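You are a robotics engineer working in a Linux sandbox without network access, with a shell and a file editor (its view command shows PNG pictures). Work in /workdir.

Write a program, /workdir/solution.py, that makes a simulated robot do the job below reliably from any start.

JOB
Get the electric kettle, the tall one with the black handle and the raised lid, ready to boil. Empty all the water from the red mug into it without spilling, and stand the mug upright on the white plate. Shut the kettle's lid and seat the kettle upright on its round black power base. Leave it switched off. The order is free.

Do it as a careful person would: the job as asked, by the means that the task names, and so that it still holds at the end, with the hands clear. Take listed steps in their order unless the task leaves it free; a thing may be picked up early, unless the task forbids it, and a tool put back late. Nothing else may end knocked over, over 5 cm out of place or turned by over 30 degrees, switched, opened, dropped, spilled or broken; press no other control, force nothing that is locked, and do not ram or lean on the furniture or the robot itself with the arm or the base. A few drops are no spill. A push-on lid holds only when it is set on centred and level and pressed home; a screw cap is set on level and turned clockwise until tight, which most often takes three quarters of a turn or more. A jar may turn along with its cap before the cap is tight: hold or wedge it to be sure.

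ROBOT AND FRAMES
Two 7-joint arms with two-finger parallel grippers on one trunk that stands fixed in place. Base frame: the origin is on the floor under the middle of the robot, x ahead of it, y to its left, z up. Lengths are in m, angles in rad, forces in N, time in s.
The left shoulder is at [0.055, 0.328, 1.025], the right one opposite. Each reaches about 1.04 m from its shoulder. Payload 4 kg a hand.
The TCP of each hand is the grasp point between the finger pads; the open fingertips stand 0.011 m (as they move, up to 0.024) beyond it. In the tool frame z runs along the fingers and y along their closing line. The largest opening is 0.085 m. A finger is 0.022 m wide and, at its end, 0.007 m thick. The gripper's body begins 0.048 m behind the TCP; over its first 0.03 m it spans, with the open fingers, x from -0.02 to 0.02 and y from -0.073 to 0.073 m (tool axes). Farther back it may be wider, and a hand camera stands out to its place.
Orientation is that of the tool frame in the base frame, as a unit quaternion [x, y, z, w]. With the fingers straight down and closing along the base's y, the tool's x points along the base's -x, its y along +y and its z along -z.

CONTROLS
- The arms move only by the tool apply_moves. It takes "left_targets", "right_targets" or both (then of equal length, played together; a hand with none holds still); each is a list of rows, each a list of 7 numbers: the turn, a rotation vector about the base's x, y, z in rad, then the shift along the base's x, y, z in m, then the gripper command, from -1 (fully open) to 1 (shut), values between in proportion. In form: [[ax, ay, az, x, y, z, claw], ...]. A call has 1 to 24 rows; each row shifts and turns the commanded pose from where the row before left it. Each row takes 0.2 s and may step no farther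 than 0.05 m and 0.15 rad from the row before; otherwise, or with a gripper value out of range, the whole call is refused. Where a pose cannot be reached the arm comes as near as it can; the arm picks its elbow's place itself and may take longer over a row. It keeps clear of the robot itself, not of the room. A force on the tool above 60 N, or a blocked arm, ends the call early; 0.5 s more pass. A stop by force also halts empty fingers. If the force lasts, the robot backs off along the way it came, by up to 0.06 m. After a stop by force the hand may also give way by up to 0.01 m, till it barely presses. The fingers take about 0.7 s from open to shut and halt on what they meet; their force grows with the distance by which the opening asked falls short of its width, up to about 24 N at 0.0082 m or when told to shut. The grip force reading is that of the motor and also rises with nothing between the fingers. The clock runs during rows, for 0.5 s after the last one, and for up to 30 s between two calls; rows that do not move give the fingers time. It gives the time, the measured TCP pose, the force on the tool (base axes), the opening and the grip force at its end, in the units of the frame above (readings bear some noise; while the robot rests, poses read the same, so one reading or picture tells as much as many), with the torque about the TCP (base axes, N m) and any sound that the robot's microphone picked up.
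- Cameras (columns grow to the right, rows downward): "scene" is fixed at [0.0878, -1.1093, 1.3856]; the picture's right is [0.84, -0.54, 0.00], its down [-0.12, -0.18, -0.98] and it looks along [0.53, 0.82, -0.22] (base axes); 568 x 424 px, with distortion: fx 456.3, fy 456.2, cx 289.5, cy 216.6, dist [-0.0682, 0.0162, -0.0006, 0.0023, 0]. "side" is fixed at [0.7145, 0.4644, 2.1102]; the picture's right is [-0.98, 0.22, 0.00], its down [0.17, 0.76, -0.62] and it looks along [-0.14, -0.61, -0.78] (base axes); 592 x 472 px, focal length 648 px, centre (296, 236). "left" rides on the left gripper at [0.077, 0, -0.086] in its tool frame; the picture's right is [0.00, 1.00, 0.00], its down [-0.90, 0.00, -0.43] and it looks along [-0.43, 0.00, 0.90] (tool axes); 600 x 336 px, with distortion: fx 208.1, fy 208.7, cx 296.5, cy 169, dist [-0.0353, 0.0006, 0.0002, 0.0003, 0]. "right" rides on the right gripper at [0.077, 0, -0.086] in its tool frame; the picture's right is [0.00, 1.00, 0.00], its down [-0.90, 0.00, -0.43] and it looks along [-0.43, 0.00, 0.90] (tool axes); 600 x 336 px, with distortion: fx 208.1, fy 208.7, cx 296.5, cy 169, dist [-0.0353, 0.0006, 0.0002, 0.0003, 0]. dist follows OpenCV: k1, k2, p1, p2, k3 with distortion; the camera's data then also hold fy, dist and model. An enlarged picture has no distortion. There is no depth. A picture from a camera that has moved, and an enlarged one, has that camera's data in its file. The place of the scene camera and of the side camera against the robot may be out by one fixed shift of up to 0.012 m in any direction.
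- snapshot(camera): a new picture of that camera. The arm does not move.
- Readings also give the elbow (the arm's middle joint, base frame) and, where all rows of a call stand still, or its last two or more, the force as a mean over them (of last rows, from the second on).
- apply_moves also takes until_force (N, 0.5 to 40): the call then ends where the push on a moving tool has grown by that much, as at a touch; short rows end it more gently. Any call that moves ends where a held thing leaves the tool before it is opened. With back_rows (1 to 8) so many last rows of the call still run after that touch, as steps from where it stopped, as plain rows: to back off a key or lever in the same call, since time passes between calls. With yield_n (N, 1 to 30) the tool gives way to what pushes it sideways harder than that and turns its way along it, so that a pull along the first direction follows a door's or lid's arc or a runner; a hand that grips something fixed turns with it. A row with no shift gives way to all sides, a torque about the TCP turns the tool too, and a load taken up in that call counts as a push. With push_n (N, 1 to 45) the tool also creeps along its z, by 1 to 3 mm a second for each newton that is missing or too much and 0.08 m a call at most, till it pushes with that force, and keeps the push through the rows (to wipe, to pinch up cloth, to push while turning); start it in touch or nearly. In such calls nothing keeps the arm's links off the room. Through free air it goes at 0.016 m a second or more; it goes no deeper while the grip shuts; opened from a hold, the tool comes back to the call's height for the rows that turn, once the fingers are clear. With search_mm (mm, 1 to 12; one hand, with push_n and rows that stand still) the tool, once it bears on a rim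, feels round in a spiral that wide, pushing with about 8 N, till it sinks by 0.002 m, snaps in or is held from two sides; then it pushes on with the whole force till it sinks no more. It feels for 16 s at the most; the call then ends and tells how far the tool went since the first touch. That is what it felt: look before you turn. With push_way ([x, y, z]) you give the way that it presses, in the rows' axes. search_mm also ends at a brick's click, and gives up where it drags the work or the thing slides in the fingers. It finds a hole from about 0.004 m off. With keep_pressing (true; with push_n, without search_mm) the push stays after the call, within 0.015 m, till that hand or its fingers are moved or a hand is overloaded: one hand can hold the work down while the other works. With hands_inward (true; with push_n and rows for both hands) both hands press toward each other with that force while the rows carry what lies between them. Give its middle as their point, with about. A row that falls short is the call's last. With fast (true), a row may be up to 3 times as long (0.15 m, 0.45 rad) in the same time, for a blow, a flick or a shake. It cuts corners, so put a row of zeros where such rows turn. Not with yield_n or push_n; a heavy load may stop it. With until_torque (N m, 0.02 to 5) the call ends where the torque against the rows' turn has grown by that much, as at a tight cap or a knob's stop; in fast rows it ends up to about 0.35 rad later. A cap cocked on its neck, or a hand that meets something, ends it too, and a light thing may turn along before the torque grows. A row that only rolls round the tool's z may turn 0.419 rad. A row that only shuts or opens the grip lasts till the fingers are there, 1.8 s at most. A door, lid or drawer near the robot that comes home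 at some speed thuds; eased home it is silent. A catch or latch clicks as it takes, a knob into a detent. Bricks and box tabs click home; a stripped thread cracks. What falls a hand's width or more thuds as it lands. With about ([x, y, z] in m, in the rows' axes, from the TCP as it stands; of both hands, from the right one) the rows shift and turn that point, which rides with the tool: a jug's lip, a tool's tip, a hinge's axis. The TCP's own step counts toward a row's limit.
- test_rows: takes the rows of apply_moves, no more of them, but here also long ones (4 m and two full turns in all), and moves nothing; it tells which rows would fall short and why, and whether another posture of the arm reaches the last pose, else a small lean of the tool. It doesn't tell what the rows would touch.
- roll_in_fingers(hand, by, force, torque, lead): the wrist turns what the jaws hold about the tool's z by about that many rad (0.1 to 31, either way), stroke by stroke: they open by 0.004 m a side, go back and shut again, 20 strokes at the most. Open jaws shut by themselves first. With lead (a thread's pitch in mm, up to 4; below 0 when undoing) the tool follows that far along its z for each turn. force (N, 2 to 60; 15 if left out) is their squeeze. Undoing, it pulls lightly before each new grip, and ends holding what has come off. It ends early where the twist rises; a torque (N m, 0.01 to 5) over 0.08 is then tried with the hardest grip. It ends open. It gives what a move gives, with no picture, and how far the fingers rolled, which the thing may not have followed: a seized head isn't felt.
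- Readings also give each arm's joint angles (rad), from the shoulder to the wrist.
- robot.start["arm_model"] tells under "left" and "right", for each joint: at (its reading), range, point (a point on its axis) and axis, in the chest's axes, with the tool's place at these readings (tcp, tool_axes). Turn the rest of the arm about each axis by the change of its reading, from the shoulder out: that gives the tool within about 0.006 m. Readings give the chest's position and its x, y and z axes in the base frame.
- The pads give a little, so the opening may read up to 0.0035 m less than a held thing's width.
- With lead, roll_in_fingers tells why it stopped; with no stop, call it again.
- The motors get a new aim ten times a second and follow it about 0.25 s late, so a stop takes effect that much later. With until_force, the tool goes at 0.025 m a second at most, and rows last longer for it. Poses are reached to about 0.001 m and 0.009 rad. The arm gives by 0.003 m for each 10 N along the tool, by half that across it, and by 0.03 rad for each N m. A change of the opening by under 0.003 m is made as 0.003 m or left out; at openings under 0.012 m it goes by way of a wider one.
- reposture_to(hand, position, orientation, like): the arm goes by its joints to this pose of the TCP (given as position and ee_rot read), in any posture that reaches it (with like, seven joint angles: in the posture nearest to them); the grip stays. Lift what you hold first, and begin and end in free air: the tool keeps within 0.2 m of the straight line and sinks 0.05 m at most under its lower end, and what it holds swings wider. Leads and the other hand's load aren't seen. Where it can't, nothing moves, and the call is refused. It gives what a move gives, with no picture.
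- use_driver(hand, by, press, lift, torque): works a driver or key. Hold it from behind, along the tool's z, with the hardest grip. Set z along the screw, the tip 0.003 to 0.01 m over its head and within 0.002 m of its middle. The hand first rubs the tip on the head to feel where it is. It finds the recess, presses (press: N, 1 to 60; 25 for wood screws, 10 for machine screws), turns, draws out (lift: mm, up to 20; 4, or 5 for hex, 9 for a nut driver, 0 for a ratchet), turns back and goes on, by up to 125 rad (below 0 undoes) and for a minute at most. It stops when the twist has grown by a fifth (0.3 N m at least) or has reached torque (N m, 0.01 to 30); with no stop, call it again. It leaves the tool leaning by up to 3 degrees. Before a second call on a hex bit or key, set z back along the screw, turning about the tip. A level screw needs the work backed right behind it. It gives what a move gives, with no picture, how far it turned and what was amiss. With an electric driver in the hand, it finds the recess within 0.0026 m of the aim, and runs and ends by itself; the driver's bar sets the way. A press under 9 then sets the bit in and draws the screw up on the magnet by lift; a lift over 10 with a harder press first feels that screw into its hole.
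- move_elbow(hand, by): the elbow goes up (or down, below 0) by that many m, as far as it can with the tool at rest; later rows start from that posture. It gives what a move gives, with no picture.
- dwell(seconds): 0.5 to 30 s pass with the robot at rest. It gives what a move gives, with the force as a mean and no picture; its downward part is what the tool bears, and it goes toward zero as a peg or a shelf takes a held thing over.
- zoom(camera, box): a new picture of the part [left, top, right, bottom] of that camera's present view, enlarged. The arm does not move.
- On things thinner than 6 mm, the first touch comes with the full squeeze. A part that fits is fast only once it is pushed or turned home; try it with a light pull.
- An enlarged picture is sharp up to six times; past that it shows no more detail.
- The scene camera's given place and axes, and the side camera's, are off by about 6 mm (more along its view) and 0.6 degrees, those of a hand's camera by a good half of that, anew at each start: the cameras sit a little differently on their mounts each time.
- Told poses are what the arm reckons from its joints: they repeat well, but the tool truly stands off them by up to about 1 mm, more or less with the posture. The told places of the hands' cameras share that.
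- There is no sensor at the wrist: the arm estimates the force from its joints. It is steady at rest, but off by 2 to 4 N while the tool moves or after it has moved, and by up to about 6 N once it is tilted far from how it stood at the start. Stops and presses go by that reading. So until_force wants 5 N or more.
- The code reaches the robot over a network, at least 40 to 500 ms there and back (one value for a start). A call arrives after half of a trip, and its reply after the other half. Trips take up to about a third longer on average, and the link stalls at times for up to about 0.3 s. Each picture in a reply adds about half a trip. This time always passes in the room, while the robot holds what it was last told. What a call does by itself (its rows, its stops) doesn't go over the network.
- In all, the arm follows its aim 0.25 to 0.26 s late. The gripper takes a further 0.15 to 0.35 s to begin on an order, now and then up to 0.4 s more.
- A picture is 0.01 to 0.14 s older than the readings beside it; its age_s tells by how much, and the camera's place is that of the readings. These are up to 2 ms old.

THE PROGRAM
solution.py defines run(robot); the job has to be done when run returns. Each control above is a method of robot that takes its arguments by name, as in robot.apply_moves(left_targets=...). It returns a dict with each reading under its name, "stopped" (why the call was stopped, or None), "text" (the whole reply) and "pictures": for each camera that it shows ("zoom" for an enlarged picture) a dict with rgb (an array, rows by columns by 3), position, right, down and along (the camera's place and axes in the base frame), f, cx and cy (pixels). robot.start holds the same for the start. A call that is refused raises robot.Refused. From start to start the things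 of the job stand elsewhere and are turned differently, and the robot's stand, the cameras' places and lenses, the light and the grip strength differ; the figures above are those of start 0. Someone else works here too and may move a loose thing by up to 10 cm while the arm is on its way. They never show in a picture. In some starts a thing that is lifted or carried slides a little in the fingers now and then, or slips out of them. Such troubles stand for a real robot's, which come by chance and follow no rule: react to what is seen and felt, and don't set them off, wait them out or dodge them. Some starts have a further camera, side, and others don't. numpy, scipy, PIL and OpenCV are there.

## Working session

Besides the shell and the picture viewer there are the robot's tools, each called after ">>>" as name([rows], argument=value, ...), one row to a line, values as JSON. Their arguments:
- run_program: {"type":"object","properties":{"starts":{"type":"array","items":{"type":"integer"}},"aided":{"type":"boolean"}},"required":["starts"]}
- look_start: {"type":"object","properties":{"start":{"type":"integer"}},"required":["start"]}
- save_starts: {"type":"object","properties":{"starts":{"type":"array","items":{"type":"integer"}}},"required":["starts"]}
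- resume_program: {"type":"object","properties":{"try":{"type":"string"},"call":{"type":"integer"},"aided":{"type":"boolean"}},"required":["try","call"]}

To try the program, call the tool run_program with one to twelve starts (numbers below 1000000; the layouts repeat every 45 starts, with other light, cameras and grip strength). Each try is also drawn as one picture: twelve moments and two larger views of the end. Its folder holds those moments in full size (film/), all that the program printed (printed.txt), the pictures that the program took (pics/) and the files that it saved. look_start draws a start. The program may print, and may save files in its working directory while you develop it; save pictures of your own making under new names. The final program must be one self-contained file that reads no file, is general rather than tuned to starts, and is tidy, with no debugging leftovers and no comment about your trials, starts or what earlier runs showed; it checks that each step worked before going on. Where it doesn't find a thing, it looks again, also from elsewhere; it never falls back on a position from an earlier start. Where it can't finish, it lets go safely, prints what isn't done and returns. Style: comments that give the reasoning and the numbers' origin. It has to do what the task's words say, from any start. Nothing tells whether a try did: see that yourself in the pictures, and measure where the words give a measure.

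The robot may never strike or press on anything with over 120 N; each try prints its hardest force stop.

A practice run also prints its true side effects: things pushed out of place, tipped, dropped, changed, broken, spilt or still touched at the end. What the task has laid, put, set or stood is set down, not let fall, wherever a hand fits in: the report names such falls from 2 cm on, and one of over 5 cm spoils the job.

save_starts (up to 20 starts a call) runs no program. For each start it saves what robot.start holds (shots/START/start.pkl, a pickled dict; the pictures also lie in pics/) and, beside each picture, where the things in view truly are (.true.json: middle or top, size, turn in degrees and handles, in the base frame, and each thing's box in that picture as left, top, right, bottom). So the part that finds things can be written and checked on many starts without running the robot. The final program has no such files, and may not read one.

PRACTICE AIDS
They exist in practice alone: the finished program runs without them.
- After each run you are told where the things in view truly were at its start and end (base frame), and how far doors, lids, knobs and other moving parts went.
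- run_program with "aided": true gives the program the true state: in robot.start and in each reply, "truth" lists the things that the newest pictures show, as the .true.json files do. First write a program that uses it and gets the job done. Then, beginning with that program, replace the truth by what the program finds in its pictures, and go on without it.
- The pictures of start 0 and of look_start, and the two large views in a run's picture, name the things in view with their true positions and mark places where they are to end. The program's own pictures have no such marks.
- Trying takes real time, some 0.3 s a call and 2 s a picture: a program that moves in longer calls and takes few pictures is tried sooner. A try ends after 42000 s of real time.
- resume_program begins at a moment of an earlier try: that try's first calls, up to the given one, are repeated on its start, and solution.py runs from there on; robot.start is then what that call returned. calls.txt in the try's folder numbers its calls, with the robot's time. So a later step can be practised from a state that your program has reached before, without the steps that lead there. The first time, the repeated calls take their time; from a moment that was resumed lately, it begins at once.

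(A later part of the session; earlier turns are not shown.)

>>> run_program(starts=[16,34,11,12,31,9,2,3,17,20,29,42], aided=true)

```text
start 16: the program ran to its end; ended at 83 s after 44 calls; force stops 0; side effects: kettle is still touched; picture: runs/023_start16/film.png
truly, at the start (base frame, m): mug middle [0.552, -0.259, 0.967], turned 108.0 degrees; electric kettle middle [0.557, -0.046, 1.031], turned 124.0 degrees; side plate middle [0.547, -0.462, 0.93], turned -2.0 degrees; kettle lid middle [0.545, -0.031, 1.195], turned to 81.9 degrees (shut 0.0, open 82.0); kettle base middle [0.795, -0.531, 0.931], turned -31.0 degrees; hob screw middle [0.59, 0.34, 0.928], turned -90.0 degrees; hob screw middle [0.586, 0.25, 0.923], turned -87.0 degrees; hob screw middle [0.612, 0.282, 0.923], turned 47.0 degrees; blanking cap middle [0.62, 0.47, 0.944], turned -90.0 degrees; gas union middle [0.62, 0.47, 0.935], turned -90.0 degrees; insulating tape middle [0.6, 0.12, 0.929], turned -90.0 degrees; tool drawer middle [0.515, 0.319, 0.774], slid to 0.0 (shut 0.0, open 0.42); hob screw middle [0.704, 0.32, 0.932], turned -90.0 degrees; cross-head screwdriver middle [0.55, 0.68, 0.934], turned 86.0 degrees; screw dish middle [0.72, 0.32, 0.933], turned -90.0 degrees; kettle switch middle [0.519, 0.009, 0.942], turned to -0.0 degrees (shut 0.0, open 14.0)
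truly, at the end (base frame, m): mug middle [0.552, -0.259, 0.967], turned 108.0 degrees; electric kettle middle [0.939, -0.484, 1.069], turned 122.0 degrees; side plate middle [0.547, -0.462, 0.93], turned -2.0 degrees; kettle lid middle [0.918, -0.433, 1.224], turned to 82.0 degrees (shut 0.0, open 82.0); kettle base middle [0.795, -0.531, 0.931], turned -31.0 degrees; kettle switch middle [0.911, -0.448, 0.968], turned to -0.0 degrees (shut 0.0, open 14.0); extension switch middle [0.981, -0.463, 0.956], turned to 10.0 degrees (shut -10.0, open 10.0); kettle plug middle [0.996, -0.34, 0.966], turned -94.0 degrees; extension strip middle [0.988, -0.365, 0.937], turned -94.0 degrees; pot holder middle [1.036, -0.468, 1.234], turned -90.0 degrees; kettle cord middle [0.73, -0.351, 0.927]; extension cord middle [1.019, -0.198, 1.064]; extension plug middle [1.027, -0.191, 1.253], turned -90.0 degrees; steel lid middle [0.935, -0.105, 1.063], turned -90.0 degrees; steel pot middle [0.935, -0.105, 0.968], turned -165.0 degrees; blanking cap middle [0.62, 0.47, 0.944], turned -90.0 degrees
truly, parts that move: kettle lid turns from 0 (shut) to 82 (open) degrees: 81.9 at the start, 81.8 to 82 on the way, 82 at the end; tool drawer slides from 0 (shut) to 420 (open) mm: 0 at the start, 0 to 0 on the way, 0 at the end; kettle switch turns from 0 (shut) to 14 (open) degrees: -0 at the start, -0 to -0 on the way, -0 at the end; extension switch turns from -10 (shut) to 10 (open) degrees: 10 at the start, 10 to 10 on the way, 10 at the end

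start 34: the program ran to its end; ended at 75 s after 47 calls; force stops 0; side effects: none; picture: runs/023_start34/film.png
truly, at the start (base frame, m): mug middle [0.653, -0.193, 0.967], turned -16.0 degrees; electric kettle middle [0.65, 0.052, 1.031], turned 138.0 degrees; side plate middle [0.636, -0.492, 0.93], turned -78.0 degrees; kettle lid middle [0.635, 0.065, 1.195], turned to 81.9 degrees (shut 0.0, open 82.0); kettle base middle [0.932, -0.375, 0.931], turned -173.0 degrees; hob screw middle [0.686, 0.35, 0.923], turned -87.0 degrees; kettle switch middle [0.601, 0.097, 0.942], turned to -0.0 degrees (shut 0.0, open 14.0); hob screw middle [0.712, 0.382, 0.923], turned 47.0 degrees; insulating tape middle [0.7, 0.22, 0.929], turned -90.0 degrees; tool drawer middle [0.615, 0.419, 0.774], slid to 0.0 (shut 0.0, open 0.42)
truly, at the end (base frame, m): mug middle [0.653, -0.193, 0.967], turned -16.0 degrees; electric kettle middle [0.666, 0.077, 1.031], turned 132.0 degrees; side plate middle [0.636, -0.492, 0.93], turned -78.0 degrees; kettle lid middle [0.684, 0.056, 1.142], turned to 3.0 degrees (shut 0.0, open 82.0); kettle base middle [0.932, -0.375, 0.931], turned -173.0 degrees; pot holder middle [1.136, -0.368, 1.234], turned -90.0 degrees; extension switch middle [1.081, -0.363, 0.956], turned to 10.0 degrees (shut -10.0, open 10.0); kettle plug middle [1.096, -0.24, 0.966], turned -94.0 degrees; extension strip middle [1.088, -0.265, 0.937], turned -94.0 degrees; kettle cord middle [0.883, -0.179, 0.927]; extension plug middle [1.127, -0.091, 1.253], turned -90.0 degrees; extension cord middle [1.119, -0.098, 1.064]; microwave door middle [0.725, -0.813, 1.11], turned to 0.0 degrees (shut 0.0, open 95.0)
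truly, parts that move: kettle lid turns from 0 (shut) to 82 (open) degrees: 81.9 at the start, 3 to 82 on the way, 3 at the end; kettle switch turns from 0 (shut) to 14 (open) degrees: -0 at the start, -0 to -0 on the way, 0 at the end; tool drawer slides from 0 (shut) to 420 (open) mm: 0 at the start, 0 to 0 on the way, 0 at the end; microwave door turns from 0 (shut) to 95 (open) degrees: 0 at the start, 0 to 0 on the way, 0 at the end; extension switch turns from -10 (shut) to 10 (open) degrees: 10 at the start, 10 to 10 on the way, 10 at the end

start 11: the program ran to its end; ended at 96 s after 44 calls; force stops 0; side effects: kettle is still touched; picture: runs/023_start11/film.png
truly, at the start (base frame, m): mug middle [0.504, -0.21, 0.967], turned -122.0 degrees; electric kettle middle [0.645, 0.008, 1.031], turned 113.0 degrees; side plate middle [0.552, -0.466, 0.93], turned 111.0 degrees; kettle lid middle [0.637, 0.025, 1.195], turned to 81.9 degrees (shut 0.0, open 82.0); kettle base middle [0.84, -0.334, 0.931], turned -107.0 degrees; hob screw middle [0.586, 0.3, 0.923], turned -87.0 degrees; hob screw middle [0.59, 0.39, 0.928], turned -90.0 degrees; hob screw middle [0.612, 0.332, 0.923], turned 47.0 degrees; insulating tape middle [0.6, 0.17, 0.929], turned -90.0 degrees; blanking cap middle [0.62, 0.52, 0.944], turned -90.0 degrees; gas union middle [0.62, 0.52, 0.935], turned -90.0 degrees; tool drawer middle [0.515, 0.369, 0.774], slid to 0.0 (shut 0.0, open 0.42); screw dish middle [0.72, 0.37, 0.933], turned -90.0 degrees; kettle switch middle [0.619, 0.069, 0.942], turned to 0.0 degrees (shut 0.0, open 14.0); hob screw middle [0.724, 0.385, 0.927], turned 48.0 degrees; cooker knob middle [0.725, 0.2, 0.931], turned 178.0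 degrees
truly, at the end (base frame, m): mug middle [0.504, -0.21, 0.967], turned -122.0 degrees; electric kettle middle [0.933, -0.48, 1.066], turned 113.0 degrees; side plate middle [0.552, -0.466, 0.93], turned 111.0 degrees; kettle lid middle [0.938, -0.48, 1.231], turned to 81.7 degrees (shut 0.0, open 82.0); kettle base middle [0.84, -0.334, 0.932], turned -107.0 degrees; kettle switch middle [0.9, -0.409, 0.987], turned to -0.0 degrees (shut 0.0, open 14.0); pot holder middle [1.036, -0.418, 1.234], turned -90.0 degrees; extension switch middle [0.981, -0.413, 0.956], turned to 10.0 degrees (shut -10.0, open 10.0); kettle plug middle [0.996, -0.29, 0.966], turned -94.0 degrees; extension strip middle [0.988, -0.315, 0.937], turned -94.0 degrees; extension cord middle [1.019, -0.148, 1.064]; extension plug middle [1.027, -0.141, 1.253], turned -90.0 degrees; kettle cord middle [0.754, -0.183, 0.927]; steel lid middle [0.935, -0.055, 1.063], turned -90.0 degrees; steel pot middle [0.935, -0.055, 0.968], turned -165.0 degrees; hob screw middle [0.59, 0.39, 0.928], turned -90.0 degrees
truly, parts that move: kettle lid turns from 0 (shut) to 82 (open) degrees: 81.9 at the start, 80.8 to 81.9 on the way, 81.7 at the end; tool drawer slides from 0 (shut) to 420 (open) mm: 0 at the start, 0 to 0 on the way, 0 at the end; kettle switch turns from 0 (shut) to 14 (open) degrees: 0 at the start, 0 to 0 on the way, -0 at the end; extension switch turns from -10 (shut) to 10 (open) degrees: 10 at the start, 10 to 10 on the way, 10 at the end

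start 12: the program ran to its end; ended at 91 s after 46 calls; force stops 0; side effects: kettle tipped; spilled 595 ml or g; kettle was dropped, not set down; something was spilt; picture: runs/023_start12/film.png
truly, at the start (base frame, m): mug middle [0.535, -0.203, 0.967], turned 15.0 degrees; electric kettle middle [0.572, 0.028, 1.031], turned 159.0 degrees; side plate middle [0.56, -0.478, 0.93], turned 105.0 degrees; kettle lid middle [0.554, 0.034, 1.195], turned to 81.9 degrees (shut 0.0, open 82.0); kettle base middle [0.806, -0.522, 0.931], turned -145.0 degrees; hob screw middle [0.586, 0.3, 0.923], turned -87.0 degrees; hob screw middle [0.59, 0.39, 0.928], turned -90.0 degrees; hob screw middle [0.612, 0.332, 0.923], turned 47.0 degrees; insulating tape middle [0.6, 0.17, 0.929], turned -90.0 degrees; blanking cap middle [0.62, 0.52, 0.944], turned -90.0 degrees; kettle switch middle [0.51, 0.052, 0.942], turned to -0.0 degrees (shut 0.0, open 14.0); tool drawer middle [0.515, 0.369, 0.774], slid to 0.0 (shut 0.0, open 0.42); hob screw middle [0.704, 0.37, 0.932], turned -90.0 degrees; screw dish middle [0.72, 0.37, 0.933], turned -90.0 degrees; hob screw middle [0.724, 0.385, 0.927], turned 48.0 degrees; cooker knob middle [0.725, 0.2, 0.931], turned 178.0 degrees
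truly, at the end (base frame, m): mug middle [0.535, -0.203, 0.967], turned 15.0 degrees; electric kettle middle [0.349, -0.189, 0.052], turned 67.0 degrees; side plate middle [0.56, -0.478, 0.93], turned 105.0 degrees; kettle lid middle [0.441, -0.256, 0.064], turned to 3.0 degrees (shut 0.0, open 82.0); kettle base middle [0.806, -0.522, 0.931], turned -145.0 degrees; pot holder middle [1.036, -0.418, 1.234], turned -90.0 degrees; extension switch middle [0.981, -0.413, 0.956], turned to 10.0 degrees (shut -10.0, open 10.0); kettle plug middle [0.996, -0.29, 0.966], turned -94.0 degrees; extension strip middle [0.988, -0.315, 0.937], turned -94.0 degrees; extension plug middle [1.027, -0.141, 1.253], turned -90.0 degrees; extension cord middle [1.019, -0.148, 1.064]; kettle cord middle [0.76, -0.252, 0.927]; steel lid middle [0.935, -0.055, 1.063], turned -90.0 degrees; steel pot middle [0.935, -0.055, 0.968], turned -165.0 degrees; hob screw middle [0.59, 0.39, 0.928], turned -90.0 degrees; hob screw middle [0.586, 0.3, 0.923], turned -87.0 degrees
truly, parts that move: kettle lid turns from 0 (shut) to 82 (open) degrees: 81.9 at the start, 3 to 81.9 on the way, 3 at the end; kettle switch turns from 0 (shut) to 14 (open) degrees: -0 at the start, -0 to -0 on the way, -0 at the end; tool drawer slides from 0 (shut) to 420 (open) mm: 0 at the start, 0 to 0 on the way, 0 at the end; extension switch turns from -10 (shut) to 10 (open) degrees: 10 at the start, 10 to 10 on the way, 10 at the end

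start 31: the program ran to its end; ended at 89 s after 47 calls; force stops 0; side effects: kettle is still touched; picture: runs/023_start31/film.png
truly, at the start (base frame, m): mug middle [0.619, -0.193, 0.967], turned -14.0 degrees; electric kettle middle [0.643, 0.055, 1.031], turned -96.0 degrees; side plate middle [0.648, -0.395, 0.93], turned 78.0 degrees; kettle lid middle [0.642, 0.036, 1.195], turned to 81.9 degrees (shut 0.0, open 82.0); kettle base middle [0.898, -0.369, 0.934], turned 124.0 degrees; hob screw middle [0.686, 0.35, 0.923], turned -87.0 degrees; hob screw middle [0.712, 0.382, 0.923], turned 47.0 degrees; insulating tape middle [0.7, 0.22, 0.929], turned -90.0 degrees; tool drawer middle [0.615, 0.419, 0.774], slid to 0.0 (shut 0.0, open 0.42)
truly, at the end (base frame, m): mug middle [0.619, -0.193, 0.967], turned -14.0 degrees; electric kettle middle [0.953, -0.538, 1.032], turned -141.0 degrees; side plate middle [0.648, -0.395, 0.93], turned 78.0 degrees; kettle lid middle [0.933, -0.556, 1.195], turned to 81.9 degrees (shut 0.0, open 82.0); kettle base middle [0.898, -0.369, 0.934], turned 124.0 degrees; kettle switch middle [0.905, -0.577, 0.94], turned to 0.0 degrees (shut 0.0, open 14.0); microwave door middle [0.725, -0.813, 1.11], turned to 0.0 degrees (shut 0.0, open 95.0); extension switch middle [1.081, -0.363, 0.956], turned to 10.0 degrees (shut -10.0, open 10.0); pot holder middle [1.136, -0.368, 1.234], turned -90.0 degrees; dome lid middle [0.882, -0.891, 1.324], turned -90.0 degrees; microwave plug middle [1.118, -0.806, 1.321], turned -90.0 degrees; extension strip middle [1.088, -0.265, 0.937], turned -94.0 degrees; microwave middle [0.84, -0.938, 1.092], turned -123.0 degrees; kettle plug middle [1.096,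 -0.24, 0.966], turned -94.0 degrees; kettle cord middle [0.891, -0.192, 0.93]
truly, parts that move: kettle lid turns from 0 (shut) to 82 (open) degrees: 81.9 at the start, 81.8 to 82 on the way, 81.9 at the end; tool drawer slides from 0 (shut) to 420 (open) mm: 0 at the start, 0 to 0 on the way, 0 at the end; kettle switch turns from 0 (shut) to 14 (open) degrees: -0 at the start, -0 to -0 on the way, 0 at the end; microwave door turns from 0 (shut) to 95 (open) degrees: 0 at the start, 0 to 0 on the way, 0 at the end; extension switch turns from -10 (shut) to 10 (open) degrees: 10 at the start, 10 to 10 on the way, 10 at the end

start 9: the program ran to its end; ended at 90 s after 45 calls; force stops 0; side effects: kettle is still touched; picture: runs/023_start9/film.png
truly, at the start (base frame, m): mug middle [0.517, -0.263, 0.967], turned 3.0 degrees; electric kettle middle [0.58, -0.013, 1.031], turned -105.0 degrees; side plate middle [0.557, -0.507, 0.93], turned 25.0 degrees; kettle lid middle [0.575, -0.032, 1.195], turned to 81.9 degrees (shut 0.0, open 82.0); kettle base middle [0.803, -0.379, 0.931], turned 3.0 degrees; hob screw middle [0.586, 0.3, 0.923], turned -87.0 degrees; hob screw middle [0.59, 0.39, 0.928], turned -90.0 degrees; hob screw middle [0.612, 0.332, 0.923], turned 47.0 degrees; insulating tape middle [0.6, 0.17, 0.929], turned -90.0 degrees; kettle switch middle [0.563, -0.078, 0.942], turned to -0.0 degrees (shut 0.0, open 14.0); tool drawer middle [0.515, 0.369, 0.774], slid to 0.0 (shut 0.0, open 0.42); screw dish middle [0.72, 0.37, 0.933], turned -90.0 degrees; hob screw middle [0.73, 0.356, 0.932], turned -90.0 degrees; hob screw middle [0.724, 0.385, 0.927], turned 48.0 degrees; kettle cord middle [0.734, -0.262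, 0.928]; cooker knob middle [0.725, 0.2, 0.931], turned 178.0 degrees
truly, at the end (base frame, m): mug middle [0.517, -0.263, 0.967], turned 3.0 degrees; electric kettle middle [0.954, -0.534, 1.031], turned -138.0 degrees; side plate middle [0.557, -0.507, 0.93], turned 25.0 degrees; kettle lid middle [0.94, -0.547, 1.195], turned to 81.8 degrees (shut 0.0, open 82.0); kettle base middle [0.803, -0.379, 0.931], turned 3.0 degrees; kettle switch middle [0.904, -0.578, 0.942], turned to 0.0 degrees (shut 0.0, open 14.0); extension switch middle [0.983, -0.409, 0.956], turned to 10.0 degrees (shut -10.0, open 10.0); pot holder middle [1.037, -0.418, 1.234], turned -87.0 degrees; extension strip middle [0.989, -0.311, 0.937], turned -94.0 degrees; kettle plug middle [0.997, -0.287, 0.966], turned -94.0 degrees; microwave door middle [0.625, -0.863, 1.11], turned to 0.0 degrees (shut 0.0, open 95.0); microwave plug middle [1.018, -0.856, 1.321], turned -90.0 degrees; kettle cord middle [0.735, -0.262, 0.928]; dome lid middle [0.782, -0.941, 1.324], turned -90.0 degrees; hob screw middle [0.59, 0.39, 0.928], turned -90.0 degrees; hob screw middle [0.586, 0.3, 0.923], turned -87.0 degrees
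truly, parts that move: kettle lid turns from 0 (shut) to 82 (open) degrees: 81.9 at the start, 81.7 to 81.9 on the way, 81.8 at the end; kettle switch turns from 0 (shut) to 14 (open) degrees: -0 at the start, -0 to -0 on the way, 0 at the end; tool drawer slides from 0 (shut) to 420 (open) mm: 0 at the start, 0 to 0 on the way, 0 at the end; extension switch turns from -10 (shut) to 10 (open) degrees: 10 at the start, 10 to 10 on the way, 10 at the end; microwave door turns from 0 (shut) to 95 (open) degrees: 0 at the start, 0 to 0 on the way, 0 at the end

start 2: the program ran to its end; ended at 147 s after 111 calls; force stops 0; side effects: mug is still touched; picture: runs/023_start2/film.png
truly, at the start (base frame, m): mug middle [0.543, -0.176, 0.967], turned -28.0 degrees; electric kettle middle [0.538, 0.02, 1.031], turned 153.0 degrees; side plate middle [0.563, -0.471, 0.93], turned -21.0 degrees; kettle lid middle [0.521, 0.028, 1.195], turned to 81.9 degrees (shut 0.0, open 82.0); kettle base middle [0.68, -0.615, 0.931], turned 130.0 degrees; hob screw middle [0.586, 0.3, 0.923], turned -87.0 degrees; hob screw middle [0.59, 0.39, 0.928], turned -90.0 degrees; hob screw middle [0.612, 0.332, 0.923], turned 47.0 degrees; insulating tape middle [0.6, 0.17, 0.929], turned -90.0 degrees; kettle switch middle [0.479, 0.051, 0.942], turned to -0.0 degrees (shut 0.0, open 14.0); blanking cap middle [0.62, 0.52, 0.944], turned -90.0 degrees; gas union middle [0.62, 0.52, 0.935], turned -90.0 degrees; tool drawer middle [0.515, 0.369, 0.774], slid to 0.0 (shut 0.0, open 0.42); hob screw middle [0.704, 0.37, 0.932], turned -90.0 degrees; screw dish middle [0.72, 0.37, 0.933], turned -90.0 degrees; cooker knob middle [0.725, 0.2, 0.931], turned 178.0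 degrees
truly, at the end (base frame, m): mug middle [0.599, -0.021, 1.21], turned -14.0 degrees; electric kettle middle [0.538, 0.02, 1.031], turned 153.0 degrees; side plate middle [0.563, -0.471, 0.93], turned -21.0 degrees; kettle lid middle [0.521, 0.028, 1.195], turned to 81.9 degrees (shut 0.0, open 82.0); kettle base middle [0.68, -0.615, 0.931], turned 130.0 degrees; kettle switch middle [0.479, 0.051, 0.942], turned to 0.0 degrees (shut 0.0, open 14.0); steel lid middle [0.935, -0.055, 1.063], turned -90.0 degrees; insulating tape middle [0.6, 0.17, 0.929], turned -90.0 degrees; cooker knob middle [0.725, 0.2, 0.931], turned 178.0 degrees; steel pot middle [0.935, -0.055, 0.968], turned -165.0 degrees; extension plug middle [1.027, -0.141, 1.253], turned -90.0 degrees; kettle cord middle [0.754, -0.305, 0.936]; extension cord middle [1.019, -0.148, 1.064]; cooker knob middle [0.865, 0.168, 0.935], turned 19.0 degrees; cooker knob middle [0.75, 0.28, 0.931], turned -115.0 degrees
truly, parts that move: kettle lid turns from 0 (shut) to 82 (open) degrees: 81.9 at the start, 81.9 to 81.9 on the way, 81.9 at the end; kettle switch turns from 0 (shut) to 14 (open) degrees: -0 at the start, -0 to -0 on the way, 0 at the end; tool drawer slides from 0 (shut) to 420 (open) mm: 0 at the start, 0 to 0 on the way, 0 at the end; microwave door turns from 0 (shut) to 95 (open) degrees: 0 at the start, 0 to 0 on the way, 0 at the end; extension switch turns from -10 (shut) to 10 (open) degrees: 10 at the start, 10 to 10 on the way, 10 at the end

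start 3: the program ran to its end; ended at 114 s after 108 calls; force stops 0; side effects: mug is still touched; picture: runs/023_start3/film.png
truly, at the start (base frame, m): mug middle [0.489, -0.213, 0.967], turned -20.0 degrees; electric kettle middle [0.609, 0.007, 1.031], turned 162.0 degrees; side plate middle [0.496, -0.469, 0.93], turned 98.0 degrees; kettle lid middle [0.591, 0.012, 1.195], turned to 81.9 degrees (shut 0.0, open 82.0); kettle base middle [0.759, -0.49, 0.931], turned -14.0 degrees; hob screw middle [0.536, 0.3, 0.923], turned -87.0 degrees; hob screw middle [0.54, 0.39, 0.928], turned -90.0 degrees; hob screw middle [0.562, 0.332, 0.923], turned 47.0 degrees; insulating tape middle [0.55, 0.17, 0.929], turned -90.0 degrees; hob screw middle [0.654, 0.37, 0.932], turned -90.0 degrees; screw dish middle [0.67, 0.37, 0.933], turned -90.0 degrees; tool drawer middle [0.465, 0.369, 0.774], slid to 0.0 (shut 0.0, open 0.42); kettle cord middle [0.682, -0.311, 0.927]; cooker knob middle [0.675, 0.2, 0.931], turned 178.0 degrees; cooker knob middle [0.7, 0.28, 0.931], turned -115.0 degrees; kettle switch middle [0.546, 0.027, 0.942], turned to -0.0 degrees (shut 0.0, open 14.0)
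truly, at the end (base frame, m): mug middle [0.689, -0.051, 1.233], turned -45.0 degrees; electric kettle middle [0.609, 0.007, 1.031], turned 162.0 degrees; side plate middle [0.496, -0.469, 0.93], turned 98.0 degrees; kettle lid middle [0.591, 0.012, 1.195], turned to 81.9 degrees (shut 0.0, open 82.0); kettle base middle [0.759, -0.49, 0.931], turned -14.0 degrees; extension plug middle [0.977, -0.141, 1.253], turned -90.0 degrees; steel lid middle [0.885, -0.055, 1.063], turned -90.0 degrees; extension cord middle [0.969, -0.148, 1.064]; steel pot middle [0.885, -0.055, 0.968], turned -165.0 degrees; kettle switch middle [0.546, 0.027, 0.942], turned to 0.0 degrees (shut 0.0, open 14.0); kettle cord middle [0.682, -0.311, 0.927]; kettle plug middle [0.946, -0.29, 0.966], turned -94.0 degrees; cooker knob middle [0.815, 0.168, 0.935], turned 19.0 degrees; pot holder middle [0.986, -0.418, 1.234], turned -90.0 degrees; cooker knob middle [0.675, 0.2, 0.931], turned 178.0 degrees; extension strip middle [0.938, -0.315, 0.937], turned -94.0 degrees
truly, parts that move: kettle lid turns from 0 (shut) to 82 (open) degrees: 81.9 at the start, 81.9 to 81.9 on the way, 81.9 at the end; tool drawer slides from 0 (shut) to 420 (open) mm: 0 at the start, 0 to 0 on the way, 0 at the end; kettle switch turns from 0 (shut) to 14 (open) degrees: -0 at the start, -0 to -0 on the way, 0 at the end; microwave door turns from 0 (shut) to 95 (open) degrees: 0 at the start, 0 to 0 on the way, 0 at the end; extension switch turns from -10 (shut) to 10 (open) degrees: 10 at the start, 10 to 10 on the way, 10 at the end

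start 17: the program ran to its end; ended at 124 s after 108 calls; force stops 0; side effects: mug is still touched; picture: runs/023_start17/film.png
truly, at the start (base frame, m): mug middle [0.526, -0.25, 0.967], turned -62.0 degrees; electric kettle middle [0.616, 0.002, 1.031], turned 140.0 degrees; side plate middle [0.564, -0.495, 0.93], turned -20.0 degrees; kettle lid middle [0.601, 0.014, 1.195], turned to 81.9 degrees (shut 0.0, open 82.0); kettle base middle [0.826, -0.559, 0.931], turned -102.0 degrees; hob screw middle [0.586, 0.3, 0.923], turned -87.0 degrees; hob screw middle [0.59, 0.39, 0.928], turned -90.0 degrees; hob screw middle [0.612, 0.332, 0.923], turned 47.0 degrees; insulating tape middle [0.6, 0.17, 0.929], turned -90.0 degrees; blanking cap middle [0.62, 0.52, 0.944], turned -90.0 degrees; tool drawer middle [0.515, 0.369, 0.774], slid to 0.0 (shut 0.0, open 0.42); hob screw middle [0.704, 0.37, 0.932], turned -90.0 degrees; kettle switch middle [0.565, 0.044, 0.942], turned to -0.0 degrees (shut 0.0, open 14.0); screw dish middle [0.72, 0.37, 0.933], turned -90.0 degrees; hob screw middle [0.73, 0.356, 0.932], turned -90.0 degrees; hob screw middle [0.724, 0.385, 0.927], turned 48.0 degrees
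truly, at the end (base frame, m): mug middle [0.67, -0.07, 1.212], turned -60.0 degrees; electric kettle middle [0.616, 0.002, 1.031], turned 140.0 degrees; side plate middle [0.564, -0.495, 0.93], turned -20.0 degrees; kettle lid middle [0.601, 0.014, 1.195], turned to 81.9 degrees (shut 0.0, open 82.0); kettle base middle [0.826, -0.559, 0.931], turned -102.0 degrees; steel lid middle [0.935, -0.055, 1.063], turned -90.0 degrees; extension plug middle [1.027, -0.141, 1.253], turned -90.0 degrees; kettle cord middle [0.748, -0.291, 0.927]; kettle switch middle [0.565, 0.044, 0.942], turned to 0.0 degrees (shut 0.0, open 14.0); extension cord middle [1.019, -0.148, 1.064]; steel pot middle [0.935, -0.055, 0.968], turned -165.0 degrees; insulating tape middle [0.6, 0.17, 0.929], turned -90.0 degrees; kettle plug middle [0.996, -0.29, 0.966], turned -94.0 degrees; cooker knob middle [0.725, 0.2, 0.931], turned 178.0 degrees; cooker knob middle [0.865, 0.168, 0.935], turned 19.0 degrees; hob screw middle [0.586, 0.3, 0.923], turned -87.0 degrees
truly, parts that move: kettle lid turns from 0 (shut) to 82 (open) degrees: 81.9 at the start, 81.9 to 81.9 on the way, 81.9 at the end; tool drawer slides from 0 (shut) to 420 (open) mm: 0 at the start, 0 to 0 on the way, 0 at the end; kettle switch turns from 0 (shut) to 14 (open) degrees: -0 at the start, -0 to -0 on the way, 0 at the end; microwave door turns from 0 (shut) to 95 (open) degrees: 0 at the start, 0 to 0 on the way, 0 at the end; extension switch turns from -10 (shut) to 10 (open) degrees: 10 at the start, 10 to 10 on the way, 10 at the end

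start 20: the program ran to its end; ended at 106 s after 110 calls; force stops 0; side effects: mug is still touched; picture: runs/023_start20/film.png
truly, at the start (base frame, m): mug middle [0.568, -0.279, 0.967], turned 70.0 degrees; electric kettle middle [0.58, 0.011, 1.031], turned -7.0 degrees; side plate middle [0.579, -0.531, 0.93], turned 87.0 degrees; kettle lid middle [0.599, 0.009, 1.195], turned to 81.9 degrees (shut 0.0, open 82.0); kettle base middle [0.774, -0.38, 0.935], turned 108.0 degrees; hob screw middle [0.586, 0.3, 0.923], turned -87.0 degrees; hob screw middle [0.59, 0.39, 0.928], turned -90.0 degrees; hob screw middle [0.612, 0.332, 0.923], turned 47.0 degrees; insulating tape middle [0.6, 0.17, 0.929], turned -90.0 degrees; tool drawer middle [0.515, 0.369, 0.774], slid to 0.0 (shut 0.0, open 0.42); hob screw middle [0.704, 0.37, 0.932], turned -90.0 degrees; screw dish middle [0.72, 0.37, 0.933], turned -90.0 degrees; cooker knob middle [0.725, 0.2, 0.931], turned 178.0 degrees; cooker knob middle [0.75, 0.28, 0.931], turned -115.0 degrees; cross-head screwdriver middle [0.55, 0.73, 0.934], turned 86.0 degrees
truly, at the end (base frame, m): mug middle [0.535, 0.047, 1.197], turned 105.0 degrees; electric kettle middle [0.58, 0.011, 1.031], turned -8.0 degrees; side plate middle [0.579, -0.531, 0.93], turned 87.0 degrees; kettle lid middle [0.599, 0.009, 1.195], turned to 81.9 degrees (shut 0.0, open 82.0); kettle base middle [0.774, -0.38, 0.935], turned 108.0 degrees; insulating tape middle [0.6, 0.17, 0.929], turned -90.0 degrees; kettle switch middle [0.646, 0.002, 0.942], turned to 0.0 degrees (shut 0.0, open 14.0); hob screw middle [0.586, 0.3, 0.923], turned -87.0 degrees; cooker knob middle [0.725, 0.2, 0.931], turned 178.0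 degrees; hob screw middle [0.612, 0.332, 0.923], turned 47.0 degrees; cooker knob middle [0.75, 0.28, 0.931], turned -115.0 degrees; hob screw middle [0.59, 0.39, 0.928], turned -90.0 degrees; screw dish middle [0.72, 0.37, 0.933], turned -90.0 degrees
truly, parts that move: kettle lid turns from 0 (shut) to 82 (open) degrees: 81.9 at the start, 81.9 to 81.9 on the way, 81.9 at the end; tool drawer slides from 0 (shut) to 420 (open) mm: 0 at the start, 0 to 0 on the way, 0 at the end; microwave door turns from 0 (shut) to 95 (open) degrees: 0 at the start, 0 to 0 on the way, 0 at the end; kettle switch turns from 0 (shut) to 14 (open) degrees: -0 at the start, -0 to -0 on the way, 0 at the end; extension switch turns from -10 (shut) to 10 (open) degrees: 10 at the start, 10 to 10 on the way, 10 at the end

start 29: the program ran to its end; ended at 124 s after 106 calls; force stops 0; side effects: mug is still touched; picture: runs/023_start29/film.png
truly, at the start (base frame, m): mug middle [0.508, -0.347, 0.967], turned 65.0 degrees; electric kettle middle [0.581, -0.121, 1.031], turned -16.0 degrees; side plate middle [0.552, -0.643, 0.93], turned -106.0 degrees; kettle lid middle [0.6, -0.126, 1.195], turned to 81.9 degrees (shut 0.0, open 82.0); kettle base middle [0.797, -0.486, 0.931], turned 140.0 degrees; blanking cap middle [0.62, 0.37, 0.944], turned -90.0 degrees; hob screw middle [0.59, 0.24, 0.928], turned -90.0 degrees; gas union middle [0.62, 0.37, 0.935], turned -90.0 degrees; cross-head screwdriver middle [0.55, 0.58, 0.934], turned 86.0 degrees; hob screw middle [0.612, 0.182, 0.923], turned 47.0 degrees; hob screw middle [0.586, 0.15, 0.923], turned -87.0 degrees; kettle switch middle [0.645, -0.139, 0.942], turned to -0.0 degrees (shut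 0.0, open 14.0); detail brush middle [0.69, 0.415, 0.928], turned -114.0 degrees; tool drawer middle [0.515, 0.219, 0.774], slid to 0.0 (shut 0.0, open 0.42); hob screw middle [0.704, 0.22, 0.932], turned -90.0 degrees; pliers middle [0.621, 0.598, 0.928], turned -81.0 degrees
truly, at the end (base frame, m): mug middle [0.531, -0.076, 1.197], turned 105.0 degrees; electric kettle middle [0.581, -0.121, 1.031], turned -16.0 degrees; side plate middle [0.552, -0.643, 0.93], turned -106.0 degrees; kettle lid middle [0.6, -0.126, 1.195], turned to 81.9 degrees (shut 0.0, open 82.0); kettle base middle [0.797, -0.486, 0.931], turned 140.0 degrees; insulating tape middle [0.6, 0.02, 0.929], turned -90.0 degrees; kettle switch middle [0.645, -0.139, 0.942], turned to 0.0 degrees (shut 0.0, open 14.0); cooker knob middle [0.725, 0.05, 0.931], turned 178.0 degrees; hob screw middle [0.59, 0.24, 0.928], turned -90.0 degrees; cooker knob middle [0.75, 0.13, 0.931], turned -115.0 degrees; blanking cap middle [0.62, 0.37, 0.944], turned -90.0 degrees; screw dish middle [0.72, 0.22, 0.933], turned -90.0 degrees; gas union middle [0.62, 0.37, 0.935], turned -90.0 degrees
truly, parts that move: kettle lid turns from 0 (shut) to 82 (open) degrees: 81.9 at the start, 81.9 to 81.9 on the way, 81.9 at the end; kettle switch turns from 0 (shut) to 14 (open) degrees: -0 at the start, -0 to -0 on the way, 0 at the end; tool drawer slides from 0 (shut) to 420 (open) mm: 0 at the start, 0 to 0 on the way, 0 at the end

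start 42: the program ran to its end; ended at 110 s after 109 calls; force stops 0; side effects: mug is still touched; picture: runs/023_start42/film.png
truly, at the start (base frame, m): mug middle [0.489, -0.332, 0.967], turned -162.0 degrees; electric kettle middle [0.558, -0.108, 1.031], turned 39.0 degrees; side plate middle [0.52, -0.52, 0.93], turned -90.0 degrees; kettle lid middle [0.573, -0.095, 1.195], turned to 81.9 degrees (shut 0.0, open 82.0); kettle base middle [0.745, -0.583, 0.931], turned -43.0 degrees; hob screw middle [0.54, 0.29, 0.928], turned -90.0 degrees; blanking cap middle [0.57, 0.42, 0.944], turned -90.0 degrees; gas union middle [0.57, 0.42, 0.935], turned -90.0 degrees; hob screw middle [0.536, 0.2, 0.923], turned -87.0 degrees; hob screw middle [0.562, 0.232, 0.923], turned 47.0 degrees; cross-head screwdriver middle [0.5, 0.63, 0.934], turned 86.0 degrees; hob screw middle [0.654, 0.27, 0.932], turned -90.0 degrees; screw dish middle [0.67, 0.27, 0.933], turned -90.0 degrees; hob screw middle [0.674, 0.285, 0.927], turned 48.0 degrees; detail brush middle [0.64, 0.465, 0.928], turned -114.0 degrees; kettle cord middle [0.681, -0.394, 0.927]
truly, at the end (base frame, m): mug middle [0.533, -0.163, 1.196], turned -90.0 degrees; electric kettle middle [0.558, -0.108, 1.031], turned 38.0 degrees; side plate middle [0.52, -0.52, 0.93], turned -90.0 degrees; kettle lid middle [0.573, -0.095, 1.195], turned to 81.9 degrees (shut 0.0, open 82.0); kettle base middle [0.745, -0.583, 0.931], turned -43.0 degrees; kettle switch middle [0.61, -0.066, 0.942], turned to 0.0 degrees (shut 0.0, open 14.0); kettle cord middle [0.681, -0.394, 0.927]; insulating tape middle [0.55, 0.07, 0.929], turned -90.0 degrees; steel lid middle [0.885, -0.155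, 1.063], turned -90.0 degrees; blanking cap middle [0.57, 0.42, 0.944], turned -90.0 degrees; gas union middle [0.57, 0.42, 0.935], turned -90.0 degrees; hob screw middle [0.54, 0.29, 0.928], turned -90.0 degrees; steel pot middle [0.885, -0.155, 0.968], turned -165.0 degrees; cooker knob middle [0.675, 0.1, 0.931], turned 178.0 degrees
truly, parts that move: kettle lid turns from 0 (shut) to 82 (open) degrees: 81.9 at the start, 81.9 to 81.9 on the way, 81.9 at the end; tool drawer slides from 0 (shut) to 420 (open) mm: 0 at the start, 0 to 0 on the way, 0 at the end; kettle switch turns from 0 (shut) to 14 (open) degrees: -0 at the start, -0 to -0 on the way, 0 at the end
```

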